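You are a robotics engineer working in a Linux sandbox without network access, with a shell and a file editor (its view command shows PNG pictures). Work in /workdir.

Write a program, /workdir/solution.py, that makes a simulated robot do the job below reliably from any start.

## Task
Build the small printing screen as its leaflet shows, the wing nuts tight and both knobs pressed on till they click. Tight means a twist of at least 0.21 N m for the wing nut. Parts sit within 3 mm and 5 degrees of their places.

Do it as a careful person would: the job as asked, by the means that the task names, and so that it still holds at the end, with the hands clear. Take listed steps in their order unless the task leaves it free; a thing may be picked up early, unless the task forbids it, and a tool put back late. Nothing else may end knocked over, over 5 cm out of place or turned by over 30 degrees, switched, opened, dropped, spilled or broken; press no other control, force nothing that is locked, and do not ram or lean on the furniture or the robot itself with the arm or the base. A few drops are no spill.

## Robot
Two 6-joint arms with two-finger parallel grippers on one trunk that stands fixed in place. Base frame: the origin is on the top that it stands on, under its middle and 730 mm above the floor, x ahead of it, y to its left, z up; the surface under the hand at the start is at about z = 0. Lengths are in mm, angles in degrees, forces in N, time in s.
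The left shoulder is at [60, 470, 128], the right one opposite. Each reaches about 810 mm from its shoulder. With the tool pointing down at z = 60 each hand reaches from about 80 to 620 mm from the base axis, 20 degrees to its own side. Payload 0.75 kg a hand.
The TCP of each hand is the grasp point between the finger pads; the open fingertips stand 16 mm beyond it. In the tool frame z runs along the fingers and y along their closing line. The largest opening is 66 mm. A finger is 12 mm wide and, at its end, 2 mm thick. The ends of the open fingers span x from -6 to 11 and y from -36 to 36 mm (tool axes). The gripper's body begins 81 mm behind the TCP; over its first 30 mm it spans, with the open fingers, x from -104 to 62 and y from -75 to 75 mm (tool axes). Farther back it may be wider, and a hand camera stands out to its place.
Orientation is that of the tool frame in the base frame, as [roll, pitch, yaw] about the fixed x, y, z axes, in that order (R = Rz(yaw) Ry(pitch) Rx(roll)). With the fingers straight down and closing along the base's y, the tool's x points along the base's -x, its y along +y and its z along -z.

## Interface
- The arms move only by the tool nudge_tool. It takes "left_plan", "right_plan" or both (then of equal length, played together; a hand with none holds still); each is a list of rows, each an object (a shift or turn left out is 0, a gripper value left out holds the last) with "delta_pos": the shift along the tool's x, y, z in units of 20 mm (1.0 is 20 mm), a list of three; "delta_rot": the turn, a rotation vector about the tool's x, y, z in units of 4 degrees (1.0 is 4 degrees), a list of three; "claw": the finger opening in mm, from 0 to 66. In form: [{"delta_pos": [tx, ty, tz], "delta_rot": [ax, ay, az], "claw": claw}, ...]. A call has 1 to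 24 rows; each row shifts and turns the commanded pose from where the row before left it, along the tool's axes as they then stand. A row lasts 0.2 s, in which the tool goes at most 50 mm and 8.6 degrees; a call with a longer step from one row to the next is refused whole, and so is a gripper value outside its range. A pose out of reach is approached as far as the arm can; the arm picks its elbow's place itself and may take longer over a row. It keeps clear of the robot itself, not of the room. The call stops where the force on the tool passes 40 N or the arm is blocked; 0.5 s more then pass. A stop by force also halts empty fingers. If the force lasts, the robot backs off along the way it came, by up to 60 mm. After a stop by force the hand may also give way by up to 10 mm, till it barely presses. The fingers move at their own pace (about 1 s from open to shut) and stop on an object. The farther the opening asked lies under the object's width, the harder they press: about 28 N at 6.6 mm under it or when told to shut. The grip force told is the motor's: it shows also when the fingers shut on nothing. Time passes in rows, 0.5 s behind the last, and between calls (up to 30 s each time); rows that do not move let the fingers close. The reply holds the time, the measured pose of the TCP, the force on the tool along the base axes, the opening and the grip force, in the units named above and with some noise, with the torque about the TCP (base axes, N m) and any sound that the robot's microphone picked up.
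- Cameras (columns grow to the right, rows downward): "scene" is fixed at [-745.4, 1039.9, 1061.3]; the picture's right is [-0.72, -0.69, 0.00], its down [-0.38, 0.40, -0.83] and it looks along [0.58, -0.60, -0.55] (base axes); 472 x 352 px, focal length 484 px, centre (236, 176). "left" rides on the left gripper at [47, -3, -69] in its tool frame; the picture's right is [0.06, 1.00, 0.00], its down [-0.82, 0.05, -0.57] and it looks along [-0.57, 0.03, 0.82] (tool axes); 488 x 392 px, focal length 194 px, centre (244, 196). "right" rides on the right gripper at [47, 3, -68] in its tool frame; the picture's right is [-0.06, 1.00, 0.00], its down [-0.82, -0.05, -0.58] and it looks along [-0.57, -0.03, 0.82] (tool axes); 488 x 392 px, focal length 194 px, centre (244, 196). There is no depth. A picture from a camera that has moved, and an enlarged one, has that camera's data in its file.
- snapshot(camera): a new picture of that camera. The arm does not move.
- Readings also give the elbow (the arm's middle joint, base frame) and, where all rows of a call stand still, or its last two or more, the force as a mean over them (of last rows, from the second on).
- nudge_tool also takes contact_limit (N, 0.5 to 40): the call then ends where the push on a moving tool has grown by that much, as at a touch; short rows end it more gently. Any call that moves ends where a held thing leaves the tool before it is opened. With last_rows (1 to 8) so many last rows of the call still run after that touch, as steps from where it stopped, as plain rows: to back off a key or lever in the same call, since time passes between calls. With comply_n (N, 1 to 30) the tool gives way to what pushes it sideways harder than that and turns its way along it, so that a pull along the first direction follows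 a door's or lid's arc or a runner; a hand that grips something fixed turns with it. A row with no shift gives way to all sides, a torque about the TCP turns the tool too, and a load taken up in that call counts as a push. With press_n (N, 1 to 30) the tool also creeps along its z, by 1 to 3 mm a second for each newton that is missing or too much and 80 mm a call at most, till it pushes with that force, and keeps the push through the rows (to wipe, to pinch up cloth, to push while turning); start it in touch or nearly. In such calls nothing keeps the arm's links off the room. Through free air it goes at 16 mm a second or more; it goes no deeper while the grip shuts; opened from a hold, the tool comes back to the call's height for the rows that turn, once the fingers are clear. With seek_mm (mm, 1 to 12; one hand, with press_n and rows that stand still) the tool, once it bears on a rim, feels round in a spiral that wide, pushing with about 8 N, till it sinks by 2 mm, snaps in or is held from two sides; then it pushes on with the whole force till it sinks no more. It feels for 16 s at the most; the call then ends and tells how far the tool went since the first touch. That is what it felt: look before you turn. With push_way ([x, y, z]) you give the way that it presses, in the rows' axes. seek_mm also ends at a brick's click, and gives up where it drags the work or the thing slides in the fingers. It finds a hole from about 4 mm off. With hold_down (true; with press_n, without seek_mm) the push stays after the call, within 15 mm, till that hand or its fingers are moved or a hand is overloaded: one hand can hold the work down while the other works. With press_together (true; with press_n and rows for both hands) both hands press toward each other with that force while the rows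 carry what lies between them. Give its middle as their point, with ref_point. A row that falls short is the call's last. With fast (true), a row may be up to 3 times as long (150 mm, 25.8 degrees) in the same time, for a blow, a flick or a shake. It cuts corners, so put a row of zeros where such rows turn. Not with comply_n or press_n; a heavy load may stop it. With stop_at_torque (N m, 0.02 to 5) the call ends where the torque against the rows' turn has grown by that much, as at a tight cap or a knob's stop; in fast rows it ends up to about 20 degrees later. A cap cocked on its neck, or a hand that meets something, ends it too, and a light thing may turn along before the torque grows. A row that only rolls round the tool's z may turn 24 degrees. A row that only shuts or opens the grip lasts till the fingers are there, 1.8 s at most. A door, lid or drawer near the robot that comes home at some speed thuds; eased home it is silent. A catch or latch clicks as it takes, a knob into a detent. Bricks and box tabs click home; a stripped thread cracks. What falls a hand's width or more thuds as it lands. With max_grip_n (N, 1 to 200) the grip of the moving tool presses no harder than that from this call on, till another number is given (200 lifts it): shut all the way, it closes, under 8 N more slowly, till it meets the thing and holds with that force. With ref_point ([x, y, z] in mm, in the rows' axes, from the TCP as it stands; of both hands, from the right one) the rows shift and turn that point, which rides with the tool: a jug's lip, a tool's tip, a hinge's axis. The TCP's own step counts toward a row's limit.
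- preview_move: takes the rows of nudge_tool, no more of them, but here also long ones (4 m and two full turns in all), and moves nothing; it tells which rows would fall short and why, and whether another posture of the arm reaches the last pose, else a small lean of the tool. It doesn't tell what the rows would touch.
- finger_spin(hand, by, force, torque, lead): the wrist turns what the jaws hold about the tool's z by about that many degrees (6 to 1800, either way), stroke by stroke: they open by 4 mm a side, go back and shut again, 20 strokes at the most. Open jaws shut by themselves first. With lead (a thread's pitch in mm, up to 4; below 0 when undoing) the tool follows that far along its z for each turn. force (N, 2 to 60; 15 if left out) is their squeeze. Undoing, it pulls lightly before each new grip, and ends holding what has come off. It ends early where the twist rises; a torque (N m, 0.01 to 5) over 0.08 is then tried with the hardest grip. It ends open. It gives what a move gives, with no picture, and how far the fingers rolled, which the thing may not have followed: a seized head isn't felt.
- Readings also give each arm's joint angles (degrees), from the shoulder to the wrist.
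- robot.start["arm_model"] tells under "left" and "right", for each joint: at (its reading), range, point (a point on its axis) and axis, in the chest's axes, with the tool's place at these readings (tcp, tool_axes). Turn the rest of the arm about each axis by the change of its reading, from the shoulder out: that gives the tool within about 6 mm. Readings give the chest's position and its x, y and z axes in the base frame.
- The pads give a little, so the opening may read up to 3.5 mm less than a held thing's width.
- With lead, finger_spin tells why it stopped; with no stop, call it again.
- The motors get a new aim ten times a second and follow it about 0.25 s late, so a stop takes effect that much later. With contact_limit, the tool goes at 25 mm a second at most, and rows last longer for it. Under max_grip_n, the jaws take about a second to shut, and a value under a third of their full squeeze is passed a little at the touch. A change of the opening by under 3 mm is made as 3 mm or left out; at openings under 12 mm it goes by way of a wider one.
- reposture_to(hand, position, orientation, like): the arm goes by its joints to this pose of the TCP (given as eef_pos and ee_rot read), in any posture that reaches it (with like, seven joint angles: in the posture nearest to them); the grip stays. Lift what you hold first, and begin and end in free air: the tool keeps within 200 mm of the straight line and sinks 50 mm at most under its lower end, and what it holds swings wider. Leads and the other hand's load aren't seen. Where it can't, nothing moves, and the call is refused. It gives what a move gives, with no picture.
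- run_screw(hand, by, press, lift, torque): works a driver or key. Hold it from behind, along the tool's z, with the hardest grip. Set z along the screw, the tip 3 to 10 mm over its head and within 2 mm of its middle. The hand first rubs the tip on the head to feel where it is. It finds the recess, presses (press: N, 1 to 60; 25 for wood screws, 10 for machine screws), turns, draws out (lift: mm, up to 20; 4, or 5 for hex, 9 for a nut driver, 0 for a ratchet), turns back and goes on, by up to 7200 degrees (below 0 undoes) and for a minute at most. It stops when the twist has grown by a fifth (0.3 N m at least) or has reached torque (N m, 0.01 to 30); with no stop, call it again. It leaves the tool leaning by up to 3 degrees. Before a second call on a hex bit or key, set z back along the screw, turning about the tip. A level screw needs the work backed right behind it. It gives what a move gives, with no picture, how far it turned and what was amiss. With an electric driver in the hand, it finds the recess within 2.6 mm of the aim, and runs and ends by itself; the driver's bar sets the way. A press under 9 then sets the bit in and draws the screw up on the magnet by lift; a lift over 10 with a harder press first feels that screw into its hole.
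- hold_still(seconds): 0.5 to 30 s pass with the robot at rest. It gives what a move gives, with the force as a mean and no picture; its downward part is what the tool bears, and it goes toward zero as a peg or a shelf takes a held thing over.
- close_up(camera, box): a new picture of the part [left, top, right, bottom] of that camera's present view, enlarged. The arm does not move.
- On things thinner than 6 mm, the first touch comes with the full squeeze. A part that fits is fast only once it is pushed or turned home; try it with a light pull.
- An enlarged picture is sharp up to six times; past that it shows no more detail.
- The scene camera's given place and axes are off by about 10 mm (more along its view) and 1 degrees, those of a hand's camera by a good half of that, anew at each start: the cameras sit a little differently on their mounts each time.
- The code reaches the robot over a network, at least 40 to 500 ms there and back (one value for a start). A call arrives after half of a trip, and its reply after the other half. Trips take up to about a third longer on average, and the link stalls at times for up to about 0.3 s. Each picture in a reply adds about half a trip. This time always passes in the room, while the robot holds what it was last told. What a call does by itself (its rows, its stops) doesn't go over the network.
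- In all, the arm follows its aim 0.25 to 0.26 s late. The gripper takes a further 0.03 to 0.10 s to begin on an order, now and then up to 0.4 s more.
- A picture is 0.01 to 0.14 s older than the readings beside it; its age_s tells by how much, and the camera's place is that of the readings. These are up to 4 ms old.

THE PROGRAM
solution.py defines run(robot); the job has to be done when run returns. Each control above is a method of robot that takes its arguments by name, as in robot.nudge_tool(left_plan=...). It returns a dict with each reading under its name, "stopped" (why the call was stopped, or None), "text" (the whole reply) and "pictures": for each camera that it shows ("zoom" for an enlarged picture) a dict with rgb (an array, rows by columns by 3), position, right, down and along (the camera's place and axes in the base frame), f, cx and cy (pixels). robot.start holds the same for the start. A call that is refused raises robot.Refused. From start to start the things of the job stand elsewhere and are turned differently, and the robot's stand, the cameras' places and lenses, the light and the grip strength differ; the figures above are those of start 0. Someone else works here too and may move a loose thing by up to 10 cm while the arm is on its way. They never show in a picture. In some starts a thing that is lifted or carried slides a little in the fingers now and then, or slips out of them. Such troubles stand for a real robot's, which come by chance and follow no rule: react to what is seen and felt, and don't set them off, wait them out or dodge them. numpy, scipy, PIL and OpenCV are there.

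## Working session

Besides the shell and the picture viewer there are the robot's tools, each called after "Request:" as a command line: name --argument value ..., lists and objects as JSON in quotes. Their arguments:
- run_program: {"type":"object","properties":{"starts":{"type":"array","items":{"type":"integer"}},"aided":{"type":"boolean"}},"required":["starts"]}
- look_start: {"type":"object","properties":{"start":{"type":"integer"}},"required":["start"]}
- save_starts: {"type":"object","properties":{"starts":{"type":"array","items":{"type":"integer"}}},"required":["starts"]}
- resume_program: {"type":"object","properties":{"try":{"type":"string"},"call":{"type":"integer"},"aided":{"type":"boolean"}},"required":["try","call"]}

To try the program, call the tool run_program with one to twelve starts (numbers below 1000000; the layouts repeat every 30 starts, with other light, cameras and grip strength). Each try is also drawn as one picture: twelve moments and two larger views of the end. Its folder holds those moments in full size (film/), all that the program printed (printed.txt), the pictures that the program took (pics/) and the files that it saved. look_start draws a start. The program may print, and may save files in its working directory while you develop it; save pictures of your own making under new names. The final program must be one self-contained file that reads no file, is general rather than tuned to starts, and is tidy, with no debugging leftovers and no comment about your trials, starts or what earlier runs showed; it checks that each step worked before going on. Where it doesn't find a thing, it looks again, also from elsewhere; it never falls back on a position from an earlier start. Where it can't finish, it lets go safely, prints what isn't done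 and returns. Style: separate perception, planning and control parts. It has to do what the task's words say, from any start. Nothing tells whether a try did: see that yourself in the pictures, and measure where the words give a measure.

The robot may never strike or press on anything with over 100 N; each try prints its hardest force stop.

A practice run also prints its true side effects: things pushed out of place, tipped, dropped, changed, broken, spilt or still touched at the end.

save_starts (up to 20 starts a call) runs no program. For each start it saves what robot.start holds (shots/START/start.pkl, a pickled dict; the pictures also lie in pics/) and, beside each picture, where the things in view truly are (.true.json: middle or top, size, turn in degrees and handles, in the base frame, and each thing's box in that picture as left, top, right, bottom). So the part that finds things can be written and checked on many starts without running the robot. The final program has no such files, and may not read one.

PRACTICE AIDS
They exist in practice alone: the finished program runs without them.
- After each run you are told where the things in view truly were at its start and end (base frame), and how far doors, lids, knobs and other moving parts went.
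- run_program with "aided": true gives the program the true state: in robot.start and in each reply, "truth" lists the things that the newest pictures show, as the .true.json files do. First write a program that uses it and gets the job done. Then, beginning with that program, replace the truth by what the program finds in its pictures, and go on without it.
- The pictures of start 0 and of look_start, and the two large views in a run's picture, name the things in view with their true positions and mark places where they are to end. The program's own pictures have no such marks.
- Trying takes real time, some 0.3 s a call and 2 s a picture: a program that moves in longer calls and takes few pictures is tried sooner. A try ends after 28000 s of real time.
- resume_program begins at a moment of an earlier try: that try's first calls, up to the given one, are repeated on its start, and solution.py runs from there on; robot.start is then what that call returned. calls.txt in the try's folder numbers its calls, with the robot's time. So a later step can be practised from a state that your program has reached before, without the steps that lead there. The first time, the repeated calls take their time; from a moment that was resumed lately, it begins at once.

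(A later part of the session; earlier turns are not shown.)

```bash
cd /workdir/dev; cat > t19.py <<'E'
from t17 import *
m=m&(Q[:,0]>-50)
Tm,b=T[m],bad[m]; R=Tm[:,:3,:3]; P=Tm[:,:3,3]-SHOULDER['right']*(1,1,0)
sgn=np.where(b,1.,-1.)
def model(p,K,R=R,P=P):
    S=p[:4*K].reshape(K,4); O=p[4*K:]
    loc=np.vstack([S[:,:3],S[:,:3]*(1,-1,1)]); rad=np.r_[S[:,3],S[:,3]]
    C=np.einsum('nij,kj->nki',R,loc)+P[:,None]
    A=C.copy(); A[...,1]=np.abs(C[...,1])
    v=np.maximum(A-O,0); d=np.linalg.norm(v,axis=-1); n=v/(d[...,None]+1e-9); nC=n.copy(); nC[...,1]*=np.sign(C[...,1])
    return d-rad,nC,n
def loss(p,K,s,soft):
    g,nC,n=model(p,K); w=np.exp(-(g-g.min(1,keepdims=True))/soft); Z=w.sum(1,keepdims=True); w/=Z
    c=g.min(1)-soft*np.log(Z[:,0])
    L=np.logaddexp(0,sgn*c/s).sum(); dc=sgn/s/(1+np.exp(-np.clip(sgn*c/s,-50,50))); W=w*dc[:,None]
    dl=np.einsum('nki,nij->kj',W[...,None]*nC,R); dr=-W.sum(0)
    return L,np.r_[np.c_[dl[:K]+dl[K:]*(1,-1,1),dr[:K]+dr[K:]].ravel(),-(W[...,None]*n).sum((0,1))]
rng=np.random.default_rng(0)
for K in (2,3,4,5,6):
  best=None
  for it in range(8):
    p0=np.r_[np.array([(0,35,0,80),(0,35,-70,100),(-8,0,-119,130),(-60,0,-150,100),(60,0,-80,80),(0,60,-100,80)])[:K].ravel(),35,25,55]+rng.normal(0,15,4*K+3)
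    p=p0
    for s,soft in ((8,6),(3,2),(1.,.3)):
        def f(p):
            L,g=loss(p,K,s,soft); return L+1e-4*((p-p0)**2).sum(),g+2e-4*(p-p0)
        r=minimize(f,p,jac=True,method='L-BFGS-B',options=dict(maxiter=200)); p=r.x
    if best is None or r.fun<best.fun: best=r
  c=model(best.x,K)[0].min(1); print(K,round(best.fun),'errors',((c<0)!=b).sum(),np.sort(c[b])[-5:],np.sort(c[~b])[:5]); print(best.x[:4*K].reshape(K,4).round().tolist(),best.x[4*K:],flush=True)
c=model(best.x,K,T[:,:3,:3],T[:,:3,3]-SHOULDER['right']*(1,1,0))[0].min(1)
k=(Q[:,0]<-50)&(c>5)
for i in np.where(k)[0][np.argsort(Q[k,0])][::4]: print(int(bad[i]),Q[i],chain('right',Q[i])[1][3])
E
export OMP_NUM_THREADS=1; timeout 550 python3 t19.py
```

```text
3700 1575 3338 1279
2 605 errors 127 [18. 21. 24. 28. 40.] [-13. -11.  -9.  -9.  -9.]
[[1.0, 35.0, -1.0, 89.0], [-3.0, 34.0, -71.0, 117.0]] [32. 23. 60.]
3 515 errors 109 [ 7.  7. 27. 28. 43.] [-14. -11. -10. -10.  -9.]
[[1.0, 34.0, 2.0, 87.0], [-2.0, 36.0, -59.0, 112.0], [-72.0, 23.0, -162.0, 109.0]] [32. 24. 59.]
4 466 errors 103 [ 5.  6.  8. 27. 44.] [-14. -11. -10. -10. -10.]
[[1.0, 34.0, 3.0, 85.0], [-2.0, 37.0, -57.0, 109.0], [88.0, -0.0, -90.0, 53.0], [-88.0, 31.0, -151.0, 89.0]] [33. 25. 59.]
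5 441 errors 100 [ 5.  6. 10. 27. 40.] [-14. -13. -11.  -9.  -9.]
[[2.0, 35.0, 4.0, 82.0], [18.0, 56.0, -58.0, 84.0], [-4.0, -36.0, -50.0, 104.0], [-88.0, 34.0, -156.0, 93.0], [91.0, -0.0, -85.0, 46.0]] [36. 26. 59.]
6 397 errors 98 [ 5.  5.  6. 25. 43.] [-14. -12. -11.  -9.  -9.]
[[2.0, 35.0, 4.0, 83.0], [-19.0, 49.0, -37.0, 85.0], [12.0, -47.0, -52.0, 93.0], [-75.0, 27.0, -154.0, 99.0], [91.0, -0.0, -87.0, 49.0], [-6.0, 56.0, -91.0, 99.0]] [34. 26. 59.]
1 [-100.   -2.  150.   55.   78.   30.] [  23. -677.  176.]
1 [ -87.  -29.  153.   38.   58. -106.] [  69. -625.  249.]
1 [ -82.   16.  124.   24.   87. -119.] [ 108. -799.  169.]
1 [-78. -14. 151.  45.  49.  65.] [ 101. -656.  214.]
1 [ -74.    3.  137.   27.   90. -108.] [ 133. -726.  195.]
1 [-73.   7. 134.  18.  73. -60.] [ 143. -742.  184.]
1 [-72. -26. 155.  18.  41.  92.] [ 109. -618.  236.]
1 [ -70.   -5.  147.   35.   57. -138.] [ 133. -675.  194.]
1 [-70.   4. 130.  16.  75. 115.] [ 161. -749.  215.]
1 [-69.  16. 122.  15. 101.  84.] [ 183. -789.  178.]
1 [-68.  14. 130.  12.  79. -73.] [ 177. -755.  162.]
1 [ -67.    1.  142.   16.   66. -162.] [ 156. -695.  186.]
0 [-66. -11. 147.  14.  50.  57.] [ 147. -661.  220.]
0 [-65. -12. 143.  14.  61.  12.] [ 155. -669.  236.]
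0 [-64.  -4. 134.  27.  80.  -4.] [ 177. -711.  237.]
0 [ -63.    0.  136.   19.   60. -142.] [ 180. -709.  210.]
0 [-63.   2. 142.   5.  70.   5.] [ 172. -689.  182.]
0 [ -63.    0.  135.   26.   87. -153.] [ 185. -710.  214.]
0 [ -62.   -1.  140.   17.   65. -114.] [ 177. -690.  201.]
0 [-61. -27. 146.   7.  67. -52.] [ 147. -629.  278.]
0 [-61.   1. 142.   3.  66.  29.] [ 181. -685.  187.]
0 [ -60.   19.  115.    3.  105. -106.] [ 245. -791.  181.]
0 [-60. -23. 156.  15.  48. -35.] [ 140. -606.  221.]
0 [-59. -28. 149.  25.  51. -78.] [ 145. -614.  265.]
0 [ -59.    9.  133.   31.   70. -151.] [ 208. -720.  178.]
0 [ -59.   -8.  146.    1.   47. -156.] [ 173. -659.  211.]
0 [-58.  10. 133.  18.  84. -56.] [ 213. -719.  177.]
0 [ -58.   -5.  136.   15.   85. -101.] [ 197. -690.  238.]
0 [-57.  -1. 133.  16.  66.  33.] [ 210. -703.  230.]
0 [ -57.    9.  130.   10.   71. -154.] [ 226. -725.  188.]
0 [-56.  -9. 144.  29.  63. -43.] [ 184. -656.  219.]
0 [-55. -21. 141.  -3.  62. -62.] [ 180. -643.  279.]
0 [-55.  12. 132.  16.  73. 119.] [ 230. -713.  167.]
0 [-55.  -4. 143.  13.  65. -91.] [ 196. -662.  204.]
0 [-54.   5. 136.   1.  68. -26.] [ 219. -692.  186.]
0 [-54. -12. 148.   0.  44.  41.] [ 180. -636.  217.]
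0 [-54.  15. 123.   1.  82. -69.] [ 257. -740.  177.]
0 [-54.  -9. 145.   3.  57.  20.] [ 192. -648.  220.]
0 [ -53.   -8.  151.   39.   54. -134.] [ 180. -630.  194.]
0 [-53.  13. 127.  -4.  89. -61.] [ 252. -723.  175.]
0 [ -53.    8.  131.    3.   75. -105.] [ 242. -708.  190.]
0 [-52.   6. 139.  18.  68.  -8.] [ 220. -676.  175.]
0 [-52. -32. 150.  13.  72. -39.] [ 156. -593.  273.]
0 [-51.   1. 134.   7.  76. 105.] [ 232. -685.  215.]
0 [-51.  -6. 138.  15.  63.  11.] [ 218. -667.  234.]
0 [-51.  -6. 137.   2.  67.  30.] [ 220. -666.  235.]
0 [-50.  14. 118.  -3. 100.  91.] [ 286. -742.  203.]
```

```bash
cd /workdir; python3 - <<'E'
s=open('dev/t_probe.py').read()
s=s.replace("len(out)<3000","len(out)<1500").replace("rng.uniform(115,215),rng.choice([12,17,25,45,80])","rng.uniform(115,175),rng.choice([12,17,25,45])").replace("        room=Room()","        robot.nudge_tool(right_plan=[{'claw':30},{}])\n        room=Room()").replace("uniform(-60,85)","uniform(-50,85)")
open('dev/t_probe.py','w').write(s)
E
python3 dev/build.py dev/t_probe.py
```

```text
(no output)
```

Request:
run_program --starts '[0]'

```text
start 0: the program ran to its end; ended at 131 s after 1502 calls; force stops 0; side effects: none; picture: runs/050_start0/film.png
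truly, at the start (base frame, mm): stencil panel middle [302.0, 39.0, 15.0], turned -86.0 degrees; long frame bar middle [410.0, 227.0, 10.0], turned 0.0 degrees; short frame bar middle [203.0, -177.0, 16.0], turned 25.0 degrees; long frame bar middle [355.0, 299.0, 10.0], turned 2.0 degrees; short frame bar middle [498.0, -103.0, 16.0], turned 93.0 degrees; washer middle [257.0, 419.0, 18.0], turned -126.0 degrees; washer middle [349.0, 426.0, 18.0], turned -126.0 degrees; washer middle [314.0, 378.0, 18.0], turned -126.0 degrees; lifting knob middle [287.0, -350.0, 15.0], turned 67.0 degrees; lifting knob middle [447.0, -238.0, 15.0], turned -149.0 degrees; wing nut middle [398.0, -145.0, 7.0], turned 154.0 degrees; wing nut middle [415.0, -447.0, 7.0], turned 91.0 degrees; wing nut middle [341.0, -263.0, 7.0], turned -162.0 degrees; washer rest middle [303.0, 422.0, 9.0], turned -126.0 degrees; screen leaflet middle [661.0, 40.0, 133.0], turned -88.0 degrees; can middle [450.0, 568.0, 68.0], turned -90.0 degrees
truly, at the end (base frame, mm): stencil panel middle [302.0, 39.0, 15.0], turned -86.0 degrees; long frame bar middle [410.0, 227.0, 10.0], turned 0.0 degrees; short frame bar middle [203.0, -177.0, 16.0], turned 25.0 degrees; long frame bar middle [355.0, 299.0, 10.0], turned 2.0 degrees; short frame bar middle [498.0, -103.0, 16.0], turned 93.0 degrees; washer middle [257.0, 419.0, 18.0], turned -126.0 degrees; washer middle [349.0, 426.0, 18.0], turned -126.0 degrees; washer middle [314.0, 378.0, 18.0], turned -126.0 degrees; lifting knob middle [287.0, -350.0, 15.0], turned 67.0 degrees; lifting knob middle [447.0, -238.0, 15.0], turned -149.0 degrees; wing nut middle [398.0, -145.0, 7.0], turned 154.0 degrees; wing nut middle [490.0, -345.0, 7.0],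 turned 163.0 degrees; wing nut middle [415.0, -447.0, 7.0], turned 91.0 degrees; wing nut middle [341.0, -263.0, 7.0], turned -162.0 degrees; washer rest middle [303.0, 422.0, 9.0], turned -126.0 degrees; screen leaflet middle [661.0, 40.0, 133.0], turned -88.0 degrees
```

```bash
cd /workdir/dev; sed -i "s#^D=pickle.load.*#D=sum((pickle.load(open(f'/workdir/runs/{r}_start0/probe.pkl','rb')) for r in os.environ['R'].split()),[])#; s/^import pickle,re/import pickle,re,os/" t17.py; sed -i '/^c=model(best.x,K,T/,$d' t19.py; R=050 OMP_NUM_THREADS=1 python3 t19.py
```

```text
1500 728 1346 606
2 212 errors 60 [ 7.  7.  9. 11. 14.] [-9. -8. -7. -6. -6.]
[[1.0, 18.0, 5.0, 88.0], [0.0, 15.0, -66.0, 120.0]] [28. 20. 63.]
3 165 errors 52 [ 4.  5.  6. 11. 12.] [-7. -6. -6. -5. -5.]
[[1.0, 17.0, 14.0, 83.0], [-1.0, 17.0, -49.0, 113.0], [1.0, -23.0, -184.0, 177.0]] [27. 20. 65.]
4 160 errors 51 [ 4.  5.  6. 11. 12.] [-9. -6. -5. -5. -5.]
[[1.0, 17.0, 14.0, 83.0], [-1.0, 17.0, -48.0, 113.0], [8.0, -32.0, -176.0, 165.0], [-88.0, 0.0, -127.0, 93.0]] [27. 20. 65.]
5 133 errors 37 [ 6.  6.  7. 12. 16.] [-4. -3. -2. -2. -2.]
[[1.0, 18.0, 11.0, 82.0], [16.0, 32.0, -51.0, 94.0], [-25.0, -41.0, -41.0, 79.0], [-2.0, 21.0, -141.0, 145.0], [81.0, -28.0, -115.0, 73.0]] [29. 22. 63.]
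6 99 errors 30 [ 4.  5.  6.  6. 12.] [-3. -3. -2. -2. -1.]
[[1.0, 18.0, 12.0, 78.0], [-23.0, 40.0, -42.0, 78.0], [17.0, -31.0, -49.0, 90.0], [-20.0, 6.0, -122.0, 121.0], [75.0, -34.0, -119.0, 78.0], [13.0, 150.0, -153.0, 110.0]] [32. 25. 64.]
```

```bash
cd /workdir/dev; cat > t20.py <<'E'
from dv import *
import pickle
from scipy.optimize import minimize
np.set_printoptions(precision=1,suppress=True,linewidth=200)
D=[(*d,g) for r,g in (('048',66),('049',66),('050',30)) for d in pickle.load(open(f'/workdir/runs/{r}_start0/probe.pkl','rb'))]
room=Room(); room.wall=-2000
D=[d for d in D if d[2][0]>-60 and room.clearance('right',d[2])>0]
b=np.array(["robot's body" in d[3] for d in D]); sgn=np.where(b,1.,-1.)
def pts(g): return np.array([(x,w*(g/2+y),z) for x,y,z in ((4,1,15),(14,22,-40),(-22,22,-40)) for w in (1,-1)]+[tuple(p) for p in Room.HAND]+[(0,0,-150)])
C=np.array([apply(d[1],pts(d[4]))-SHOULDER['right']*(1,1,0) for d in D]); C[...,1]=np.abs(C[...,1])
grp=np.array([0,0,1,1,1,1]+[2]*8+[3]*4+[4])
def clear(p): return (np.linalg.norm(np.maximum(C-p[:3],0),axis=-1)-p[3:][grp]).min(1)
p=np.array([30,22,60,80,80,60,60,100.])
for s in (5,2,1):
    p=minimize(lambda p:np.logaddexp(0,sgn*clear(p)/s).sum(),p,method='Nelder-Mead',options=dict(maxiter=2500)).x
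c=clear(p); print(p,len(b),((c<0)!=b).sum(),np.sort(c[b])[-25:],np.sort(c[~b])[:25])
E
OMP_NUM_THREADS=1 python3 t20.py
```

```text
[ 31.8  23.9  55.9  79.3  85.7  30.   41.8 132.8] 4495 226 [ 4.5  4.7  4.9  5.1  5.5  5.5  6.3  6.5  6.5  7.4  7.5  8.   8.1  9.   9.2 10.5 10.6 10.7 11.2 11.3 11.7 13.4 16.1 23.2 49.2] [-16.8 -13.6 -12.1 -11.9 -11.   -9.9  -9.4  -8.9  -8.6  -8.4  -8.1  -8.   -7.8  -7.7  -7.1  -7.   -6.8  -6.5  -6.3  -6.1  -5.8  -5.4  -5.3  -5.1  -5. ]
```

```bash
cd /workdir; python3 - <<'E'
import sys; sys.path.insert(0,'/workdir/dev')
from ed import *
sub('a_geometry.py','JOINT_LOW = np.array([-170.0,','JOINT_LOW = np.array([-170.0,')
sub('f_paths.py','''class Room:
    """What hands and arms must keep off: the table, the robot's trunk, the leaflet and the side wall."""
''','''def from_feet(X):
    """How far the points stay from the cores of the arms' feet."""
    beyond = np.c_[X[:, 0] - 92, np.abs(np.abs(X[:, 1]) - 470) - 24, X[:, 2] - 56]
    return float(np.linalg.norm(np.maximum(beyond, 0), axis=1).min())


class Room:
    """What hands and arms must keep off: the table, the robot's trunk and feet, the leaflet and the side wall."""
''')
sub('f_paths.py','''                   np.linalg.norm(load[:, :2] - SHOULDER[side][:2], axis=1).min() - 85)''',
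'''                   from_feet(load) - 76, from_feet(hand) - 38, from_feet(apply(T, [(0, 0, -150)])) - 130,
                   from_feet(apply(T, [(0, 0, -50)])) - 108, 5 * (62 - q[0] * JOINT_SIGN[other(side)][0] * 0 - outward))''')
sub('f_paths.py','''5 * (62 - q[0] * JOINT_SIGN[other(side)][0] * 0 - outward))''','''5 * (64 + q[0] * JOINT_SIGN[side][0]))''')
sub('f_paths.py','''        self.wall = y[walled].max() + 4 if walled.any() else y[0]
''','''        self.wall = y[walled].max() + 4 if walled.any() else y[seen[(x > 250) & (x < 550)].mean(0) > 0.5].min()
''')
sub('f_paths.py','def take_limits(self, fixed):','def take_limits(self, fixed, seen):')
sub('f_paths.py','''        """Reads the places of the wall, the leaflet and other people's things from the map of fixed things."""''',
'''        """Reads the places of the wall, the leaflet and other people's things from the map; what is unseen is walled off."""''')
sub('f_paths.py','125 < min(radius_of(side, p) for side in SHOULDER) < 690','112 < min(radius_of(side, p) for side in SHOULDER) < 720')
sub('e_stock.py','room.take_limits(fixed)','room.take_limits(fixed, table.seen)')
sub('e_map.py','np.arange(-820, 760, CELL)','np.arange(-900, 760, CELL)')
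method('g_grips.py','crowding','''
def crowding(room, tool, opening, blocks):
    """A cost for fingers or hand that come near other things; infinite where they would touch."""
    hand, fingers = apply(tool, HAND_SKIN), apply(tool, finger_skin(opening))
    gap = min(gap_to_blocks(fingers, blocks), gap_to_blocks(hand[hand[:, 2] < 70], blocks) - 3, from_feet(fingers) - 79)
    return np.inf if gap < 1 else 2.0 * max(7 - gap, 0) + 25 * room.over_clutter(hand)
''')
sub('g_grips.py','''    A grip that is `only_to_shift` is not good enough for mounting; with `touch` the tips go down to the floor.
    """

    def __init__(self, held, width, cost, only_to_shift=False, touch=False, spare=12):
        self.held, self.width, self.opening, self.cost = held, width, width + spare, cost
        self.only_to_shift, self.touch = only_to_shift, touch
''','''    A grip that is `only_to_shift` is not good enough for mounting, and in a `rough` one the part turns as
    the fingers shut. With `touch` the tips go down to the floor.
    """

    def __init__(self, held, width, cost, only_to_shift=False, touch=False, spare=12, rough=False):
        self.held, self.width, self.opening, self.cost = held, width, width + spare, cost
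        self.only_to_shift, self.touch, self.rough = only_to_shift, touch, rough

    def holds(self, gap):
        """Whether the shut fingers' gap is that of the part in this grip."""
        return (4 if self.rough else self.width - 7) < gap < self.width + 2.5
''')
sub('g_grips.py','''def grips_of(part, floor, rest=None):''','''def rough_grips(part, floor):
    """From any side, for a small part that lies where it can't be taken squarely."""
    grips = []
    for yaw, lean in itertools.product(range(0, 360, 20), LEANS + (-42, 50, -52)):
        held = inverse(pinch(part.middle, yaw, lean, floor + 2)) @ part.pose
        width = 2 * np.abs(apply(held, part.kind.model.a)[:, 1]).max() + 6 * (part.kind is KNOB)
        grips.append(Grip(held, round(width), 80 + 0.3 * abs(lean), True, spare=9, rough=True))
    return grips


def grips_of(part, floor, rest=None):''')
sub('g_plan.py','''    def usable_grips(self, side, part, ignoring=None):
        """The grips that this arm can take, with their costs, the cheapest first."""
        scene, usable = self.scene, []
        blocks = scene.blocks([part, ignoring])
        floor = min(scene.floor_under(part.middle, [part, ignoring]), part.kind.model.lowest(part.pose) + 4)
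        blocks = [block for block in blocks if block[3] > floor + 1]
        for grip in grips_of(part, floor, scene.rest):
''','''    def usable_grips(self, side, part, rough=False):
        """The square or the rough grips that this arm can take, with their costs, the cheapest first."""
        scene, usable = self.scene, []
        floor = min(scene.floor_under(part.middle, [part]), part.kind.model.lowest(part.pose) + 4)
        blocks = [block for block in scene.blocks([part]) if block[3] > floor + 1]
        for grip in rough_grips(part, floor) if rough else grips_of(part, floor, scene.rest):
''')
sub('g_plan.py','''                best = self.to_spot(side, part, grips, self.handy_spots(side, part))
        return best
''','''                best = self.to_spot(side, part, grips, self.handy_spots(side, part))
        for part in self.scene.loose(kind):
            best = best or self.fetching(part)
        return best

    def fetching(self, part, reserved=None):
        """The way to bring a small part to a handy spot in a rough grip, or None."""
        if part.kind in BARS or not part.seen_closely:
            return None
        return cheapest(self.to_spot(side, part, self.usable_grips(side, part, True), self.handy_spots(side, part),
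                                     reserved=reserved) for side in SHOULDER)
''')
sub('g_plan.py','''        return cheapest(ways)
''','''        return cheapest(ways) or self.fetching(part, reserved)
''')
method('g_plan.py','in_the_way','''
    def in_the_way(self, kind):
        """The loose parts that lie on the open seats of this kind."""
        blocks = [Part(kind, self.scene.seat_pose(kind, seat)).blocks()[0] for seat in self.scene.open_seats(kind)]
        return [part for part in self.scene.loose() if gap_to_blocks(part.outline(), blocks) < -1]

    def mounting(self, part):
        """The way to bring this part straight to a seat, or None."""
        if not (part.seen_closely and part.upright):
            return None
        return cheapest(self.to_seat(side, part, self.usable_grips(side, part)) for side in SHOULDER)
''')
sub('j_job.py','''        for seat in scene.open_seats(kind):
            for part in planner.in_the_way(kind, seat):
                return self.clear_away(part, cells_under(scene.panel, 130, 100))
''','''        obstacles = sorted(planner.in_the_way(kind), key=lambda part: part.kind is kind)
        if obstacles:
            transfer = planner.mounting(obstacles[0]) if [part.kind for part in obstacles] == [kind] else None
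            return self.carry_out(transfer) if transfer else self.clear_away(obstacles[0], cells_under(scene.panel, 130, 100))
''')
sub('g_plan.py','self.failed_poses, self.spin_cache = [], {}','self.failed_poses, self.used_spots, self.spin_cache = [], [], {}')
sub('g_plan.py','''            before = best
            for yaw, (pose_cost, let_go, at_rest) in itertools.product(yaws, poses):
                place = flat_pose(*spot, yaw, floor)
''','''            before = best
            repeats = sum(kind is part.kind and norm(spot - used) < 25 for kind, used in self.used_spots)
            for yaw, (pose_cost, let_go, at_rest) in itertools.product(yaws, poses):
                place, pose_cost = flat_pose(*spot, yaw, floor), pose_cost + 2 * max(repeats - 2, 0) ** 2
''')
sub('j_job.py','''            hand.put(transfer.goal)
''','''            hand.put(transfer.goal, look=not transfer.grip.rough)
            self.planner.used_spots.append((kind, apply(transfer.goal, kind.middle)[:2]))
''')
sub('i_skills.py','''        if not -7 < arm.gap - grip.width < 2.5:''','''        if not grip.holds(arm.gap):''')
sub('i_skills.py','''    def put(self, goal):
        """Sets the held part down so that it has this pose when it is let go."""''','''    def put(self, goal, look=True):
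        """Sets the held part down so that it has this pose when it is let go."""''')
sub('i_skills.py','''        self.travel(arm.above(planned, 30))
        self.look_at_hold()
''','''        self.travel(arm.above(planned, 30))
        if look:
            self.look_at_hold()
''')
sub('i_skills.py','''        arm.relax()
        self.release()
        self.rise()

    def pull_panel''','''        arm.relax()
        self.release()
        if kind in BARS and abs(tool[2, 1]) > 0.25:
            self.back_out()
        self.rise()

    def back_out(self):
        """Draws a banked hand level away from a bar, which would else be lifted by the lower finger."""
        arm = self.arm
        away = unit(arm.tool[:3, 1] * (1, 1, 0)) * np.sign(arm.tool[2, 1]) * -1
        for distance in (30, 20, 10):
            goal = shift(*distance * away + 2 * UP) @ arm.tool
            if self.room.reachable(self.side, goal, 1):
                return arm.line(goal, 6)

    def pull_panel''')
E
grep -n "used_spots" src/*.py | head -3; dev/n.sh 047_start8 639 790 200 | head -60
```

```text
src/g_plan.py:54:        self.failed_poses, self.used_spots, self.spin_cache = [], [], {}
src/g_plan.py:143:            repeats = sum(kind is part.kind and norm(spot - used) < 25 for kind, used in self.used_spots)
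src/j_job.py:119:            self.planner.used_spots.append((kind, apply(transfer.goal, kind.middle)[:2]))
639 transfer left long bar [321.9 204.4 9.6] tilt 178.81 -> None [345.9 242.9 22.8] 125.0 cost 30.01 leans 180.0 126.19
643 check long bar 0.95 301 [-0.5 0.7 -0.3 -0.2 -0.3 -0.1]
645 settled 1 0.77 [-0 0.2 -0.2 0 -0 -0]
646 settled 0 0.24 [-0 0.2 -0.2 0 -0 -0]
647 at grip [-0.2 -0.1 0.4 -0.1 -0 0]
648 gripped 27.0 33.0 [-0.1 0.1 0.5 -0 -0.1 0.1]
650 hold 0.91 293 [-1.8 -0.3 0.5 0 0.2 -0.1]
658 hold 0.89 297 [-0.6 0.1 0.4 -0.1 -0.2 0.1]
660 settled 1 0.17 [0.1 -0 -0 0 -0 0.4]
661 put 1 [0.8 0 0.9 -0.4 -0.3 0.3] tilt 124.84
665 transfer left long bar [349.3 250 14] tilt 90.0 -> None [328.2 243.2 9.7] 45.0 cost 37.47 leans 180.0 135.0
671 check long bar 0.27 270 [-3.7 5.2 -0.4 0.3 0.5 1.7]
671 SETBACK a long bar is not where it was
748 panel again [0.87, 0.81, 0.89, 0.8, 0.89] [-0.1 0.2 -1.3 -0.4 0.2 -0]
748 strip 274.0 1 0.79 long bar [357.1 257.2 18.6] 179.12
748 strip 206.0 2 0.67 short bar [498.2 -85.3 1.2] 0.29
748 strip 212.0 2 0.63 short bar [448.8 -246.4 1.1] 0.23
748 spots 0.65[450 -558] 0.62[236 -248] 0.56[438 338] 0.55[306 -276] 0.54[252 -428] 0.51[426 278] 0.47[422 -416] 0.47[512 -458] 0.46[508 324] 0.46[498 266] 0.45[400 52] 0.37[164 64] 0.26[42 -594] 0.16
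748 survey [277.5 -24.4] -3.27 wall -680.0 long bar[357 257 9] short bar[498 -85 17] short bar[449 -246 17] knob[450 -558 15] knob[236 -248 15] washer[438 338 18] wing nut[306 -276 9] wing nut[252 -42
753 transfer left long bar [357 257 8.6] tilt 179.12 -> None [324.2 244.2 22.8] 125.0 cost 33.28 leans 180.0 125.88
757 check long bar 0.97 306 [0.8 0.2 0.1 0 -0 0]
759 settled 1 0.51 [-0.1 -0.1 -0.1 -0.1 0.1 -0.1]
760 settled 0 0.73 [-0.1 -0.1 -0.1 -0.1 0.1 -0.1]
761 at grip [0.6 -0.6 -0.7 -0.2 -0.5 -0]
762 gripped 27.0 33.1 [0.5 -0.8 -0.6 -0.2 -0.5 -0.1]
764 hold 0.92 302 [0.3 -0.3 0.1 -0 -0.2 -0]
772 hold 0.91 305 [-0.7 0.1 0.6 -0.1 -0.1 0]
774 settled 1 0.84 [-0.1 0.5 -0.4 0 0.2 0.2]
775 put 1 [1.1 -2.7 1.1 -0.5 -0.1 -0.1] tilt 124.78
779 transfer left long bar [328.9 252.4 14] tilt 90.0 -> None [325 245 9.7] 45.0 cost 34.46 leans 180.0 135.0
785 check long bar 0.27 295 [13.3 -11.8 1.9 0.3 0.1 -0.6]
785 SETBACK a long bar is not where it was
```

```bash
cd /workdir; python3 - <<'E'
import sys; sys.path.insert(0,'/workdir/dev')
from ed import *
sub('i_skills.py','''        self.release()
        if kind in BARS and abs(tool[2, 1]) > 0.25:
            self.back_out()
        self.rise()

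    def back_out(self):
        """Draws a banked hand level away from a bar, which would else be lifted by the lower finger."""
        arm = self.arm
        away = unit(arm.tool[:3, 1] * (1, 1, 0)) * np.sign(arm.tool[2, 1]) * -1
        for distance in (30, 20, 10):
''','''        tipping = kind in BARS and abs(tool[2, 1]) > 0.45
        self.release(8 if tipping else 13)
        if tipping:
            self.back_out()
        self.rise()

    def back_out(self):
        """Draws a banked hand level away from a bar: the upper finger tips it over, the lower one slides out."""
        arm = self.arm
        away = -unit(arm.tool[:3, 1] * (1, 1, 0)) * np.sign(arm.tool[2, 1])
        for distance in (38, 28, 18):
''')
sub('i_skills.py','''    def release(self):
        self.part.pose = self.arm.tool @ self.held
        self.part = None
        self.arm.set_grip(min(self.width + 13, 66))''','''    def release(self, spare=13):
        self.part.pose = self.arm.tool @ self.held
        self.part = None
        self.arm.set_grip(min(self.width + spare, 66))''')
# refit of bars
sub('e_stock.py','''        starts = [T @ shift(x=x) for x in (0, -7, 7, -18, 18)]
        return best_fit([picture], kind.model, starts, (1, 1, 6, 6, 6, 2), (7, 5, 3, 2, 1.2), blockers)
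''','''        across, fits = unit(np.cross(UP, T[:3, 0])), []
        for sideways in ([0], [-12, 12, -24, 24]):
            starts = [shift(*y * across) @ T @ shift(x=x) for x in (0, -7, 7, -18, 18) for y in sideways]
            fits.append(best_fit([picture], kind.model, starts, (1, 1, 6, 6, 6, 2), (7, 5, 3, 2, 1.2), blockers))
            if fits[0].quality > 0.6:
                break
        return max(fits, key=lambda fit: fit.quality)
''')
sub('g_plan.py','UP = np.array([0.0, 0.0, 1.0])\n','')
sub('a_geometry.py','''# ======================================================================================


def rot_x(a):''','''# ======================================================================================

UP = np.array([0.0, 0.0, 1.0])


def rot_x(a):''')
# hold of bars
method('i_skills.py','look_at_hold','''
    def frame_of_hold(self):
        """Points that frame the held part for a close-up; of a bar, the end beyond the fingers."""
        kind, now = self.part.kind, self.arm.tool @ self.held
        far_end = min(apply(now, pin_places(kind)), key=lambda p: p @ level_x(self.arm.tool))
        return round_point(far_end + 12 * UP, 18) if kind in BARS else around(now, kind, 7)

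    def look_at_hold(self):
        self.check_hold()
        wide = [self.arm.look()] if self.part.kind in BARS else []
        return self.measure_hold(wide + [self.arm.look_closely(self.frame_of_hold())])
''')
sub('i_skills.py','''        pictures, now = [arm.look()], arm.tool @ self.held
''','''        pictures = [arm.look()]
''')
sub('i_skills.py','''        far_end = min(apply(now, pin_places(kind)), key=lambda p: p @ level_x(arm.tool))
        subjects.append(round_point(far_end + 12 * UP, 18) if kind in BARS else around(now, kind, 7))
        pictures += [arm.look_closely(points) for points in subjects]
''','''        pictures += [arm.look_closely(points) for points in subjects + [self.frame_of_hold()]]
''')
sub('i_skills.py','''        if fit.quality < 0.6:
            starts = [shift(x, y) @ start for x, y in rectangle(7, 7)]''','''        if fit.quality < 0.75:
            starts = [shift(x, y) @ start for x, y in rectangle(7, 7)]''')
sub('b_parts.py','''        return part.upright and across < 5 and''','''        return part.upright and across < (8 if part.kind is NUT else 5) and''')
sub('i_skills.py','''[(0, 0), (9, 9), (9, 0), (0, 9)] + [(18, 18), (18, 0), (0, 18)] * (kind is LONG_BAR)''','''[(0, 0), (9, 9), (9, 0), (0, 9), (18, 18), (18, 0), (0, 18)]''')
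sub('e_map.py','''            lines = [(np.convolve(np.bincount(((a - a.min()) / CELL).astype(int)), np.hanning(19), "same"), a)
                     for a in across.T]
''','''            lines = [(np.convolve(np.bincount(((a - a.min()) / CELL).astype(int), minlength=25), STRIP, "same"), a)
                     for a in across.T]
''')
sub('e_map.py','''GREY = np.array([0.13, 0.13])
''','''GREY = np.array([0.13, 0.13])
STRIP = np.interp(np.abs(np.arange(-22, 23, CELL)), (0, 9, 14, 17, 22), (1, 1, 0, -0.5, -0.3))
''')
E
python3 dev/build.py lib; cd dev; python3 - <<'E'
from rp import *
for run in ('047_start0','047_start1','047_start17','047_start7','047_start10'):
    L=subprocess.run(['/workdir/dev/n.sh',run,'0','99999','200'],capture_output=True,text=True).stdout.split('\n') if (subprocess:=__import__('subprocess')) else 0
    kind=None; o=[]
    H=kept_list(run,'hold')
    for l in L:
        w=l.split()
        if len(w)<2: continue
        if w[1]=='transfer': kind=w[3]; o.append('|') if kind=='wing' and '-> None' not in l else 0
        if w[1]=='offset' and kind=='wing':
            n=max(h for h in H if h<=int(w[0])); T=kept(run,n,'hold')[2][0]; o.append(f"{w[0]}:({T[0,3]:.1f},{T[1,3]:.1f},t{180-sol.tilt_of(T):.0f})")
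        if w[1]=='SETBACK' and kind=='wing': o.append('!!'+' '.join(w[2:8]))
    print(run,*o)
E
```

```text
047_start0 | 860:(1.4,0.3,t1) | 1049:(0.2,0.6,t1) | 1273:(0.8,-0.3,t1) | 1488:(-0.7,-0.3,t1)
047_start1 | 988:(0.6,-0.1,t1) | 1179:(0.2,-0.2,t1) 1201:(-1.1,-0.2,t5) 1225:(-0.9,-0.2,t5) 1254:(-0.3,-0.1,t1) | 1481:(-0.2,0.2,t1) !!a part slipped out of the | 1879:(0.2,0.1,t0)
047_start17 | 566:(0.1,0.4,t0) | 761:(0.7,0.4,t0) 781:(0.7,0.4,t0) | 1021:(-0.1,-0.4,t1) !!a wing nut is not down !!the fingers did not close on | 1471:(0.6,-0.7,t0) 1491:(1.0,-0.7,t2)
047_start7 | 1154:(0.4,-0.4,t1) 1178:(1.7,-0.4,t5) 1202:(1.5,-2.0,t8) !!a wing nut does not sit | 1371:(0.6,-0.2,t0) | 1583:(1.1,-0.1,t1) !!the fingers did not close on !!stopped in row 2 (right hand): | 1994:(-1.8,0.2,t0) !!no wing nut is in sight !!no wing nut is in sight
047_start10 | 639:(1.8,0.5,t1) | 847:(1.8,0.5,t0) | 1052:(2.4,-0.3,t0) 1072:(2.4,-0.2,t1) !!the hand fell short of a !!no wing nut is in sight !!no wing nut is in sight !!no wing nut is in sight !!no wing nut is in sight
```

```bash
cd /workdir; for s in 0 1 17 7 10; do echo == $s; dev/n.sh 047_start$s 0 9999 130 | grep -E "lifted|SETBACK a wing|sits False" ; done; dev/n.sh 047_start17 1021 1260 170 | grep -vE "settled|helper" | head -70
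```

```text
== 0
863 lifted [-2.1 1.1 9.2] washer 0.71 [0.2 -0 6.8] -7.0
1052 lifted [-1.6 -0.5 8.2] washer 0.78 [0.3 -0.5 5.7] -6.6
1276 lifted [1.2 2 11.6] washer 0.64 [0.1 0.2 6] -6.8
1491 lifted [-0.9 0.6 11] washer 0.98 [-0.4 0.4 7.3] -7.2
== 1
497 sits False [1.3 -1.8 9.9 -4.9 2.1 1]
991 lifted [-1.2 -1.2 8] washer 0.81 [-1 -0.3 6.9] -5.9
1182 lifted [-0.3 -0.8 13.8] washer 0.67 [-0.5 -0.3 16.4] -4.3
1184 lifted [0.1 -0.5 21.8] washer 0.62 [-0.2 -0.1 24.3] -4.5
1204 lifted [-1.2 0.7 11.6] washer 0.24 [0.2 0.9 14.6] -4.2
1206 lifted [-2 -0.1 19.4] washer 0.15 [-0.9 0 22.7] -4.2
1228 lifted [0.8 -0.3 11.1] washer 0.62 [-1.5 -0.1 13.7] -3.2
1230 lifted [-0.3 -1 18.8] washer 0.75 [-1.9 -1.6 21.1] -4.0
1257 lifted [-2 -1.5 8.5] washer 0.74 [-1.4 -0.4 6.5] -7.0
1484 lifted [0.8 2.6 7.8] washer 0.58 [-0.8 0.1 3.2] -6.9
1882 lifted [0.8 0.6 11.1] washer 0.98 [0.3 0.3 7.5] -6.6
== 17
569 lifted [-0.3 0 8.5] washer 0.76 [0.7 0.3 5.7] -6.5
764 lifted [0 2.3 15.3] washer 0.66 [0.9 2.9 16.4] -3.0
766 lifted [-0.4 2 24] washer 0.67 [0.4 2.8 25.2] -3.3
784 lifted [-0.4 -0.7 6.6] washer 0.73 [0.2 -0.4 6.6] -6.0
1024 lifted [-0.3 1.2 10.6] washer 0.74 [0.6 1.5 6.2] -4.1
1153 sits False [-0.8 6.1 -0.1 0.8 0.2 47.7]
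1153 SETBACK a wing nut is not down on its washer
1474 lifted [-0.9 4.6 8.3] washer 0.36 [-2.5 4.8 12.4] -6.5
1476 lifted [-1.4 5.9 13.9] washer 0.31 [-2 4.9 16.5] -6.9
1494 lifted [0.2 3.1 8.4] washer 0.75 [-0.2 1.4 7.2] -7.5
== 7
1157 lifted [-0.4 0.9 12.4] washer 0.69 [-0.3 1.5 14.5] -3.1
1159 lifted [-0.7 0 21.6] washer 0.7 [-0.6 0.6 24.3] -3.4
1181 lifted [-3.9 -1.2 13.4] washer 0.71 [-4.8 -0.5 14.4] -3.7
1183 lifted [-4.3 -2.8 21.2] washer 0.73 [-5.6 -2.1 23.1] -4.2
1205 lifted [-6.4 -2.9 12.3] washer 0.61 [-6.3 -2.7 7] -4.3
1210 sits False [0 -0 5.7 0.3 0.2 59.9]
1210 SETBACK a wing nut does not sit right
1374 lifted [-2.6 -0.4 9.5] washer 0.25 [-3.8 -1.8 5.5] -6.5
1586 lifted [-2.4 -0.3 7.9] washer 0.25 [-3.4 -1.9 7.1] -7.3
1997 lifted [-3.2 2.6 7.2] washer 0.3 [-4.3 4.3 8.8] -7.5
== 10
642 lifted [-2.9 1.9 9.8] washer 0.74 [0.1 0.7 7.9] -7.4
850 lifted [-1.6 0.6 8.5] washer 0.76 [0.5 0.4 6.5] -6.6
1055 lifted [2.7 4.6 7.6] washer 0.28 [2.9 3.8 9.9] -6.7
1057 lifted [1.7 7 14] washer 0.24 [0.6 7.7 18.9] -6.8
1075 lifted [2.5 4.1 7.1] washer 0.61 [0.2 1.7 6] -7.0
1021 offset [0 0 0] landed [-0.3 -0.2 0]
1024 hold 0.86 296 [0.1 -0.3 0.5 1.6 0.9 -0]
1024 lifted [-0.3 1.2 10.6] washer 0.74 [0.6 1.5 6.2] -4.1
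1029 panel 0.81 132 [0.3 0 0.4 0 0.1 0.3]
1029 check wing nut 0.87 310 [-0 -0.6 -0.7 -0.1 -0.2 -0.3]
1029 sits True [-0 -0.6 4.4 0 -0.3 -84.9]
1040 panel 0.72 178 [0.3 -2 0.5 -1 0.2 -0.3]
1047 press on [-1.1 0.7 1 0.1 0.2 -0.4]
1048 check wing nut 0.86 310 [-1 1.7 1.3 0.7 0.1 0.4]
1051 spin [0.5 -0.2 1.6 -0.6 -0.5 0] height 5.77
1053 turned 179.57 30.1 0.02 [-2.8, 2.3, 0.7]
1056 check wing nut 0.86 310 [-0.5 1.2 0.4 -0.2 0 0.5]
1059 spin [0.5 0.4 1.6 0 -0 0] height 5.7
1061 turned 179.74 30.1 0.03 [-4.0, 3.5, -0.9]
1064 check wing nut 0.87 313 [-0.8 1.5 -0.2 -0.2 0.1 0.6]
1067 spin [0.5 -1.7 0.7 -0.3 -0.5 0.1] height 5.01
1069 turned 179.29 31.9 0.04 [-1.5, 1.5, 2.6]
1072 check wing nut 0.84 306 [-0.5 0.3 0.2 -0.2 -0 0.3]
1075 spin [0.8 -0.4 1.1 0 -0.1 -0.2] height 4.69
1077 turned 179.39 31.9 0.02 [-4.6, 4.5, 0.0]
1080 check wing nut 0.85 309 [-0.1 0.5 -0.1 -0.2 0 -0]
1083 spin [0.3 0.1 -0.2 0.2 0.2 -0.1] height 4.09
1085 turned 179.28 31.9 0.0 [-3.3, 5.0, 0.0]
1088 check wing nut 0.86 308 [0 0.2 -0 -0.1 0 0.1]
1090 spin [-0.2 -0.4 -0.3 -0.1 -0.4 0.3] height 3.58
1092 turned 179.53 31.9 0.03 [0.2, -1.1, 3.7]
1095 check wing nut 0.87 308 [-0.6 0.8 0.2 -0.2 0.1 0.1]
1095 spin [-0.3 -0.1 -1 -0.8 -0.8 0.6] height 3.26
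1098 turned 179.63 31.9 0.06 [-1.0, -0.1, -0.3]
1101 check wing nut 0.86 307 [-0.1 -0.2 0 -0.1 0.2 0.5]
1104 spin [-0.1 -0.4 -0.1 -0.1 -0.4 0.1] height 2.76
1106 turned 179.38 31.9 0.02 [2.8, -1.4, 3.7]
1109 check wing nut 0.86 300 [0.4 0.3 0 -0.2 0 0.4]
1109 spin [-0.7 0.8 -1 -0.3 -0.4 0.6] height 2.29
1112 turned 178.95 31.9 0.08 [0.3, -0.6, -0.4]
1115 check wing nut 0.81 302 [0.4 -0.6 -0.1 -0.1 0 -0.3]
1123 spin [-0.1 1 0.2 0 -0.1 0.1] height 1.67
1125 turned 31.61 31.9 -0.16 [-2.7, 2.9, -1.2]
1129 check wing nut 0.82 283 [0.9 -0.7 -0.2 0.1 -0 0.3]
1145 twist 13.1 -0.05 [0.0, 0.08, 0.18, 0.18, 0.17, 0.29, 0.29, 0.31, 0.34, 0.39, 0.37, 0.43, 0.39]
1145 turned 43.9 13.1 0.39 [3.7, -4.5, 4.6]
1153 panel 0.69 197 [-0.1 -1.6 0.3 -0.3 -0.4 0.9]
1153 check wing nut 0.86 297 [-0.8 6.1 -0.1 -0.1 0.4 20]
1153 sits False [-0.8 6.1 -0.1 0.8 0.2 47.7]
1153 SETBACK a wing nut is not down on its washer
1229 panel again [0.73, 0.76, 0.73, 0.76, 0.87] [1.1 4.4 -0.9 0.6 0.7 0.1]
1229 spots 0.65[230 -474] 0.64[170 -620] 0.49[512 -558] 0.23[548 532] 0.15[556 -620] 0.09[204 -190]
1229 survey [322.3 12] 10.17 wall -680.0 knob[230 -474 15] knob[170 -620 15] wing nut[512 -560 8]
1240 panel 0.72 172 [-0.9 -0.2 1 -0.3 0.1 -0.2]
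1245 press on [0.2 0.7 0.6 0.5 -0.1 -0.2]
1247 check wing nut 0.85 311 [-1.1 1.8 -0.5 -0.1 -0.3 -0.1]
1253 spin [1.2 0.4 1.1 -0.2 -0.3 -0.3] height -0.53
1255 turned 2.73 32.0 -0.21 [-2.1, 3.1, -0.9]
1259 check wing nut 0.82 285 [-0.4 0.3 -0.1 -0.1 -0.2 2.9]
```

```bash
cd /workdir; python3 - <<'E'
import sys; sys.path.insert(0,'/workdir/dev')
from ed import *
sub('i_skills.py','''        starts = [levelled(goal, z) for z in (goal[2, 3] - WASHER_HEIGHT, nut[2, 3] - 6)]
''','''        starts = [levelled(T, z) for T in (goal, nut) for z in (goal[2, 3] - WASHER_HEIGHT, nut[2, 3] - 6)]
''')
sub('i_skills.py','''        return nut[2, 3] - washer.pose[2, 3] < 9.5
''','''        apart = nut[:3, 3] - washer.pose[:3, 3]
        return apart[2] < 9.5 and norm(apart[:2]) < 3.5
''')
sub('i_skills.py','''            axes = rot_z(yaw_of(measured if kind in BARS else arm.tool))
''','''            if kind is NUT and (tilt_of(self.held) < 173 or norm(self.held[:2, 3]) > 3.3):
                raise Missed("a wing nut sits askew in the fingers")
            axes = rot_z(yaw_of(measured if kind in BARS else arm.tool))
''')
sub('i_skills.py','''        entered = self.pins_entered(goal)
        if entered.all() and part.kind in BARS:
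            return entered & self.seat_bar(goal)
''','''        entered = self.pins_entered(goal)
        if part.kind in BARS and entered.all():
            return entered & self.seat_bar(goal)
        if part.kind in BARS:
            heights = self.heights_over(goal) - part.kind.drop
            return (heights < -3.5) & (heights < heights.max() - 3)
''')
E
python3 dev/build.py lib; cd dev; python3 - <<'E'
from rp import *
S=sol
for run,ns in (('047_start17',(1474,1476,1494,764,1024)),('047_start10',(1055,1057,1075)),('047_start7',(1205,1374,1586,1997,1181)),('047_start1',(1204,1484))):
  for n in ns:
    P=pic(run,n); _,_,(nut,w0)=kept(run,n,'lift'); job=job_at(run,n); sc=job.scene
    seat=min(range(4),key=lambda k:S.norm((sc.seat_pose(S.NUT,k)-nut)[:2,3])); goal=sc.seat_pose(S.NUT,seat)
    goal=S.shift(w0[0,3],w0[1,3],24.5)
    starts=[S.levelled(T,z) for T in (goal,nut) for z in (22,nut[2,3]-6)]
    w=S.best_fit([P],S.WASHER.model,starts,(1,1,.01,1,1,2),(3,2,1.2,.7,.4),[(S.NUT.model,nut,.5)])
    print(run,n,round(w.quality,2),(nut-w.pose)[:3,3].round(1))
E
cd ..; dev/n.sh 047_start0 1650 2400 150 | grep -E "pins|offset|transfer" | head -40
```

```text
1656 offset [0 0 0] landed [0.6 -0.4 0]
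1656 on pins [-5.4] 1.17
1667 transfer right knob [286 -352.1 13.9] tilt 0.2 -> 1 [310.6 160.5 23] 0.13 cost 30.79 leans 148.0 147.79
1686 pins 1 0.64 326 [0.9 0.7 0 -0 -0 -0]
1697 offset [0 0 0] landed [-0.3 -0.3 0]
1697 on pins [-6.2] 0.47Traceback (most recent call last):
  File "<stdin>", line 5, in <module>
  File "/workdir/dev/rp.py", line 21, in pic
    job=job or job_at(run,n); C=calls(run); name,kw,_=C[n]; side=kw['camera']; arm=job.hands[side].arm
                                                                 ~~^^^^^^^^^^
KeyError: 'camera'
```

```bash
cd /workdir/dev; cat > /tmp/t.py <<'E'
import sys; sys.path.insert(0,'/workdir/dev')
from rp import *
S=sol
for run,ns in (('047_start17',(1474,1476,1494,764,1024)),('047_start10',(1055,1057,1075)),('047_start7',(1205,1374,1586,1997,1181)),('047_start1',(1204,1484))):
  for n in ns:
    n=min(k for k in kept_list(run,'lift') if k>=n)
    P=pic(run,n); _,_,(nut,w0)=kept(run,n,'lift'); job=job_at(run,n); sc=job.scene
    goal=S.shift(w0[0,3],w0[1,3],24.5)
    starts=[S.levelled(T,z) for T in (goal,nut) for z in (22,nut[2,3]-6)]
    w=S.best_fit([P],S.WASHER.model,starts,(1,1,.01,1,1,2),(3,2,1.2,.7,.4),[(S.NUT.model,nut,.5)])
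    print(run,n,round(w.quality,2),(nut-w.pose)[:3,3].round(1))
E
python3 /tmp/t.py; cd ..; for s in 1 17; do dev/n.sh 047_start$s 1500 2900 150 | grep -E "pins|offset|transfer" | awk '/knob/{f=1} f' | cut -c1-90 | head -34; done
```

```text
047_start17 1475 0.77 [0.7 0.9 7.4]
047_start17 1477 0.68 [0.9 0.8 5.1]
047_start17 1495 0.75 [-0.3  1.5  7. ]
047_start17 765 0.65 [ 0.9  2.9 16.5]
047_start17 1025 0.94 [0.8 1.5 7. ]
047_start10 1056 0.93 [0.5 1.1 7.2]
047_start10 1058 0.68 [0.6 1.1 5.2]
047_start10 1076 0.7 [-0.   1.6  5.3]
047_start7 1206 0.6 [-6.3 -2.7  6.9]
047_start7 1375 0.72 [0.6 1.8 5.8]
047_start7 1587 0.68 [0.8 1.9 5.2]
047_start7 1998 0.65 [-1.1 -1.   5. ]
047_start7 1182 0.72 [-4.9 -0.5 14.6]
047_start1 1205 0.31 [1.9 1.5 7.3]
047_start1 1485 0.98 [-0.1 -0.4  7.1]
2022 transfer right knob [462.1 -189.8 13.1] tilt 0.36 -> 1 [203.8 14.1 21.4] 0.17 cost 0.
2040 pins 1 0.71 297 [0.1 -0 -0 0 0 0]
2049 offset [0 0 0] landed [0.6 -0.5 -0]
2049 on pins [-1.2] 0.74
2056 pins 1 0.72 286 [-0 0 -0 -0 -0 -0]
2067 offset [-0.3 0.2 -0] landed [-0.5 -0.5 -0]
2067 on pins [-2.8] 0.53
2078 transfer right knob [563.8 -266.3 14.6] tilt 0.36 -> 0 [432 -21.9 23.4] 0.49 cost 9.3
2099 pins 1 0.33 302 [0 1.2 -0 0 -0 0]
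2109 offset [0 0 0] landed [-0.4 -0.3 0]
2109 on pins [-0.9] 0.5
2116 pins 1 0.24 302 [-0.1 1.1 -0 0 -0 0]
2127 offset [0.5 0.3 0] landed [-0.1 -0.1 0]
2127 on pins [-1.1] 0.73
2134 pins 1 0.24 303 [-0.2 1 0 -0 -0 0]
2145 offset [1.4 0.2 -0] landed [1.8 -0.3 -0]
2145 on pins [-0.8] 0.57
2152 pins 1 0.26 302 [-0.1 1.2 -0 -0 -0 0]
2162 offset [-1.4 -0.1 -0] landed [-1.1 -0.4 -0]
2162 on pins [-1.1] 0.56
2169 pins 1 0.28 311 [-0.1 1.1 0 0 0 0]
2180 offset [0.4 1.6 0] landed [0.5 2.1 0]
2180 on pins [-0.4] 0.4
2187 pins 1 0.29 304 [-0 1 -0 0 0 0]
2196 offset [0.3 -1.9 0] landed [0.7 -2.4 0]
2196 on pins [-0.8] 0.61
2203 pins 1 0.36 303 [0.1 1.3 -0 0 0 0]
2215 offset [-1.6 0.8 -0] landed [-1.5 1.4 0]
2215 on pins [-0.8] 0.49
2222 pins 1 0.75 315 [0 -0.2 -0 0 -0 0]
2230 offset [2.4 -0 0] landed [2.6 -0.1 -0]
2230 on pins [-0.1] 0.06
2237 pins 1 0.75 307 [0 -0.3 -0 0 -0 0]
2247 offset [-1.7 -1.4 -0] landed [-1.2 -0.9 -0]
1616 transfer right knob [230.6 -465.6 14.5] tilt 0.11 -> 1 [201.3 -7.5 23.3] 0.33 cost 0.
1632 pins 1 0.79 278 [-0 0.3 -0 -0 -0 0]
1639 offset [0 0 0] landed [1.4 -0.2 0]
1639 on pins [-4.4] 0.32
1835 transfer right knob [175.3 -609.3 14.4] tilt 0.29 -> 0 [432 35.3 22] 0.0 cost 15.51 l
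1856 pins 1 0.77 123 [0 0.2 -0 0 -0 0]
1864 offset [0 0 0] landed [-0.3 0.6 -0]
1864 on pins [-1.8] 1.18
```

```bash
cd /workdir; python3 - <<'E'
import sys; sys.path.insert(0,'/workdir/dev')
from ed import *
sub('i_skills.py','''        return apart[2] < 9.5 and norm(apart[:2]) < 3.5
''','''        return apart[2] < 9.5 and norm(apart[:2]) < 3.5 if washer.quality > 0.45 else arm.push < -5.5
''')
E
cd dev; cat > /tmp/t.py <<'E'
import sys; sys.path.insert(0,'/workdir/dev')
from rp import *
S=sol; ims=[]
for run,ns in (('047_start1',(2040,2099,2116,2222)),('047_start0',(1640,1686)),('047_start17',(1632,1856))):
  for n in ns:
    n=min(k for k in kept_list(run,'pins') if k>=n)
    P=pic(run,n-1); T=kept(run,n,'pins')[2][0]
    img=(255*(P.rgb[...,::-1]/255.)**.8).astype(np.uint8).copy()
    X,_,_=S.edge_samples(P,S.KNOB.pins,T,(),60)
    for p in P.project(S.apply(T,X)): cv2.circle(img,tuple(int(v) for v in p),1,(0,0,255),-1)
    ims.append(img)
sheet(ims,4)
E
python3 /tmp/t.py
```

```text
(no output)
```

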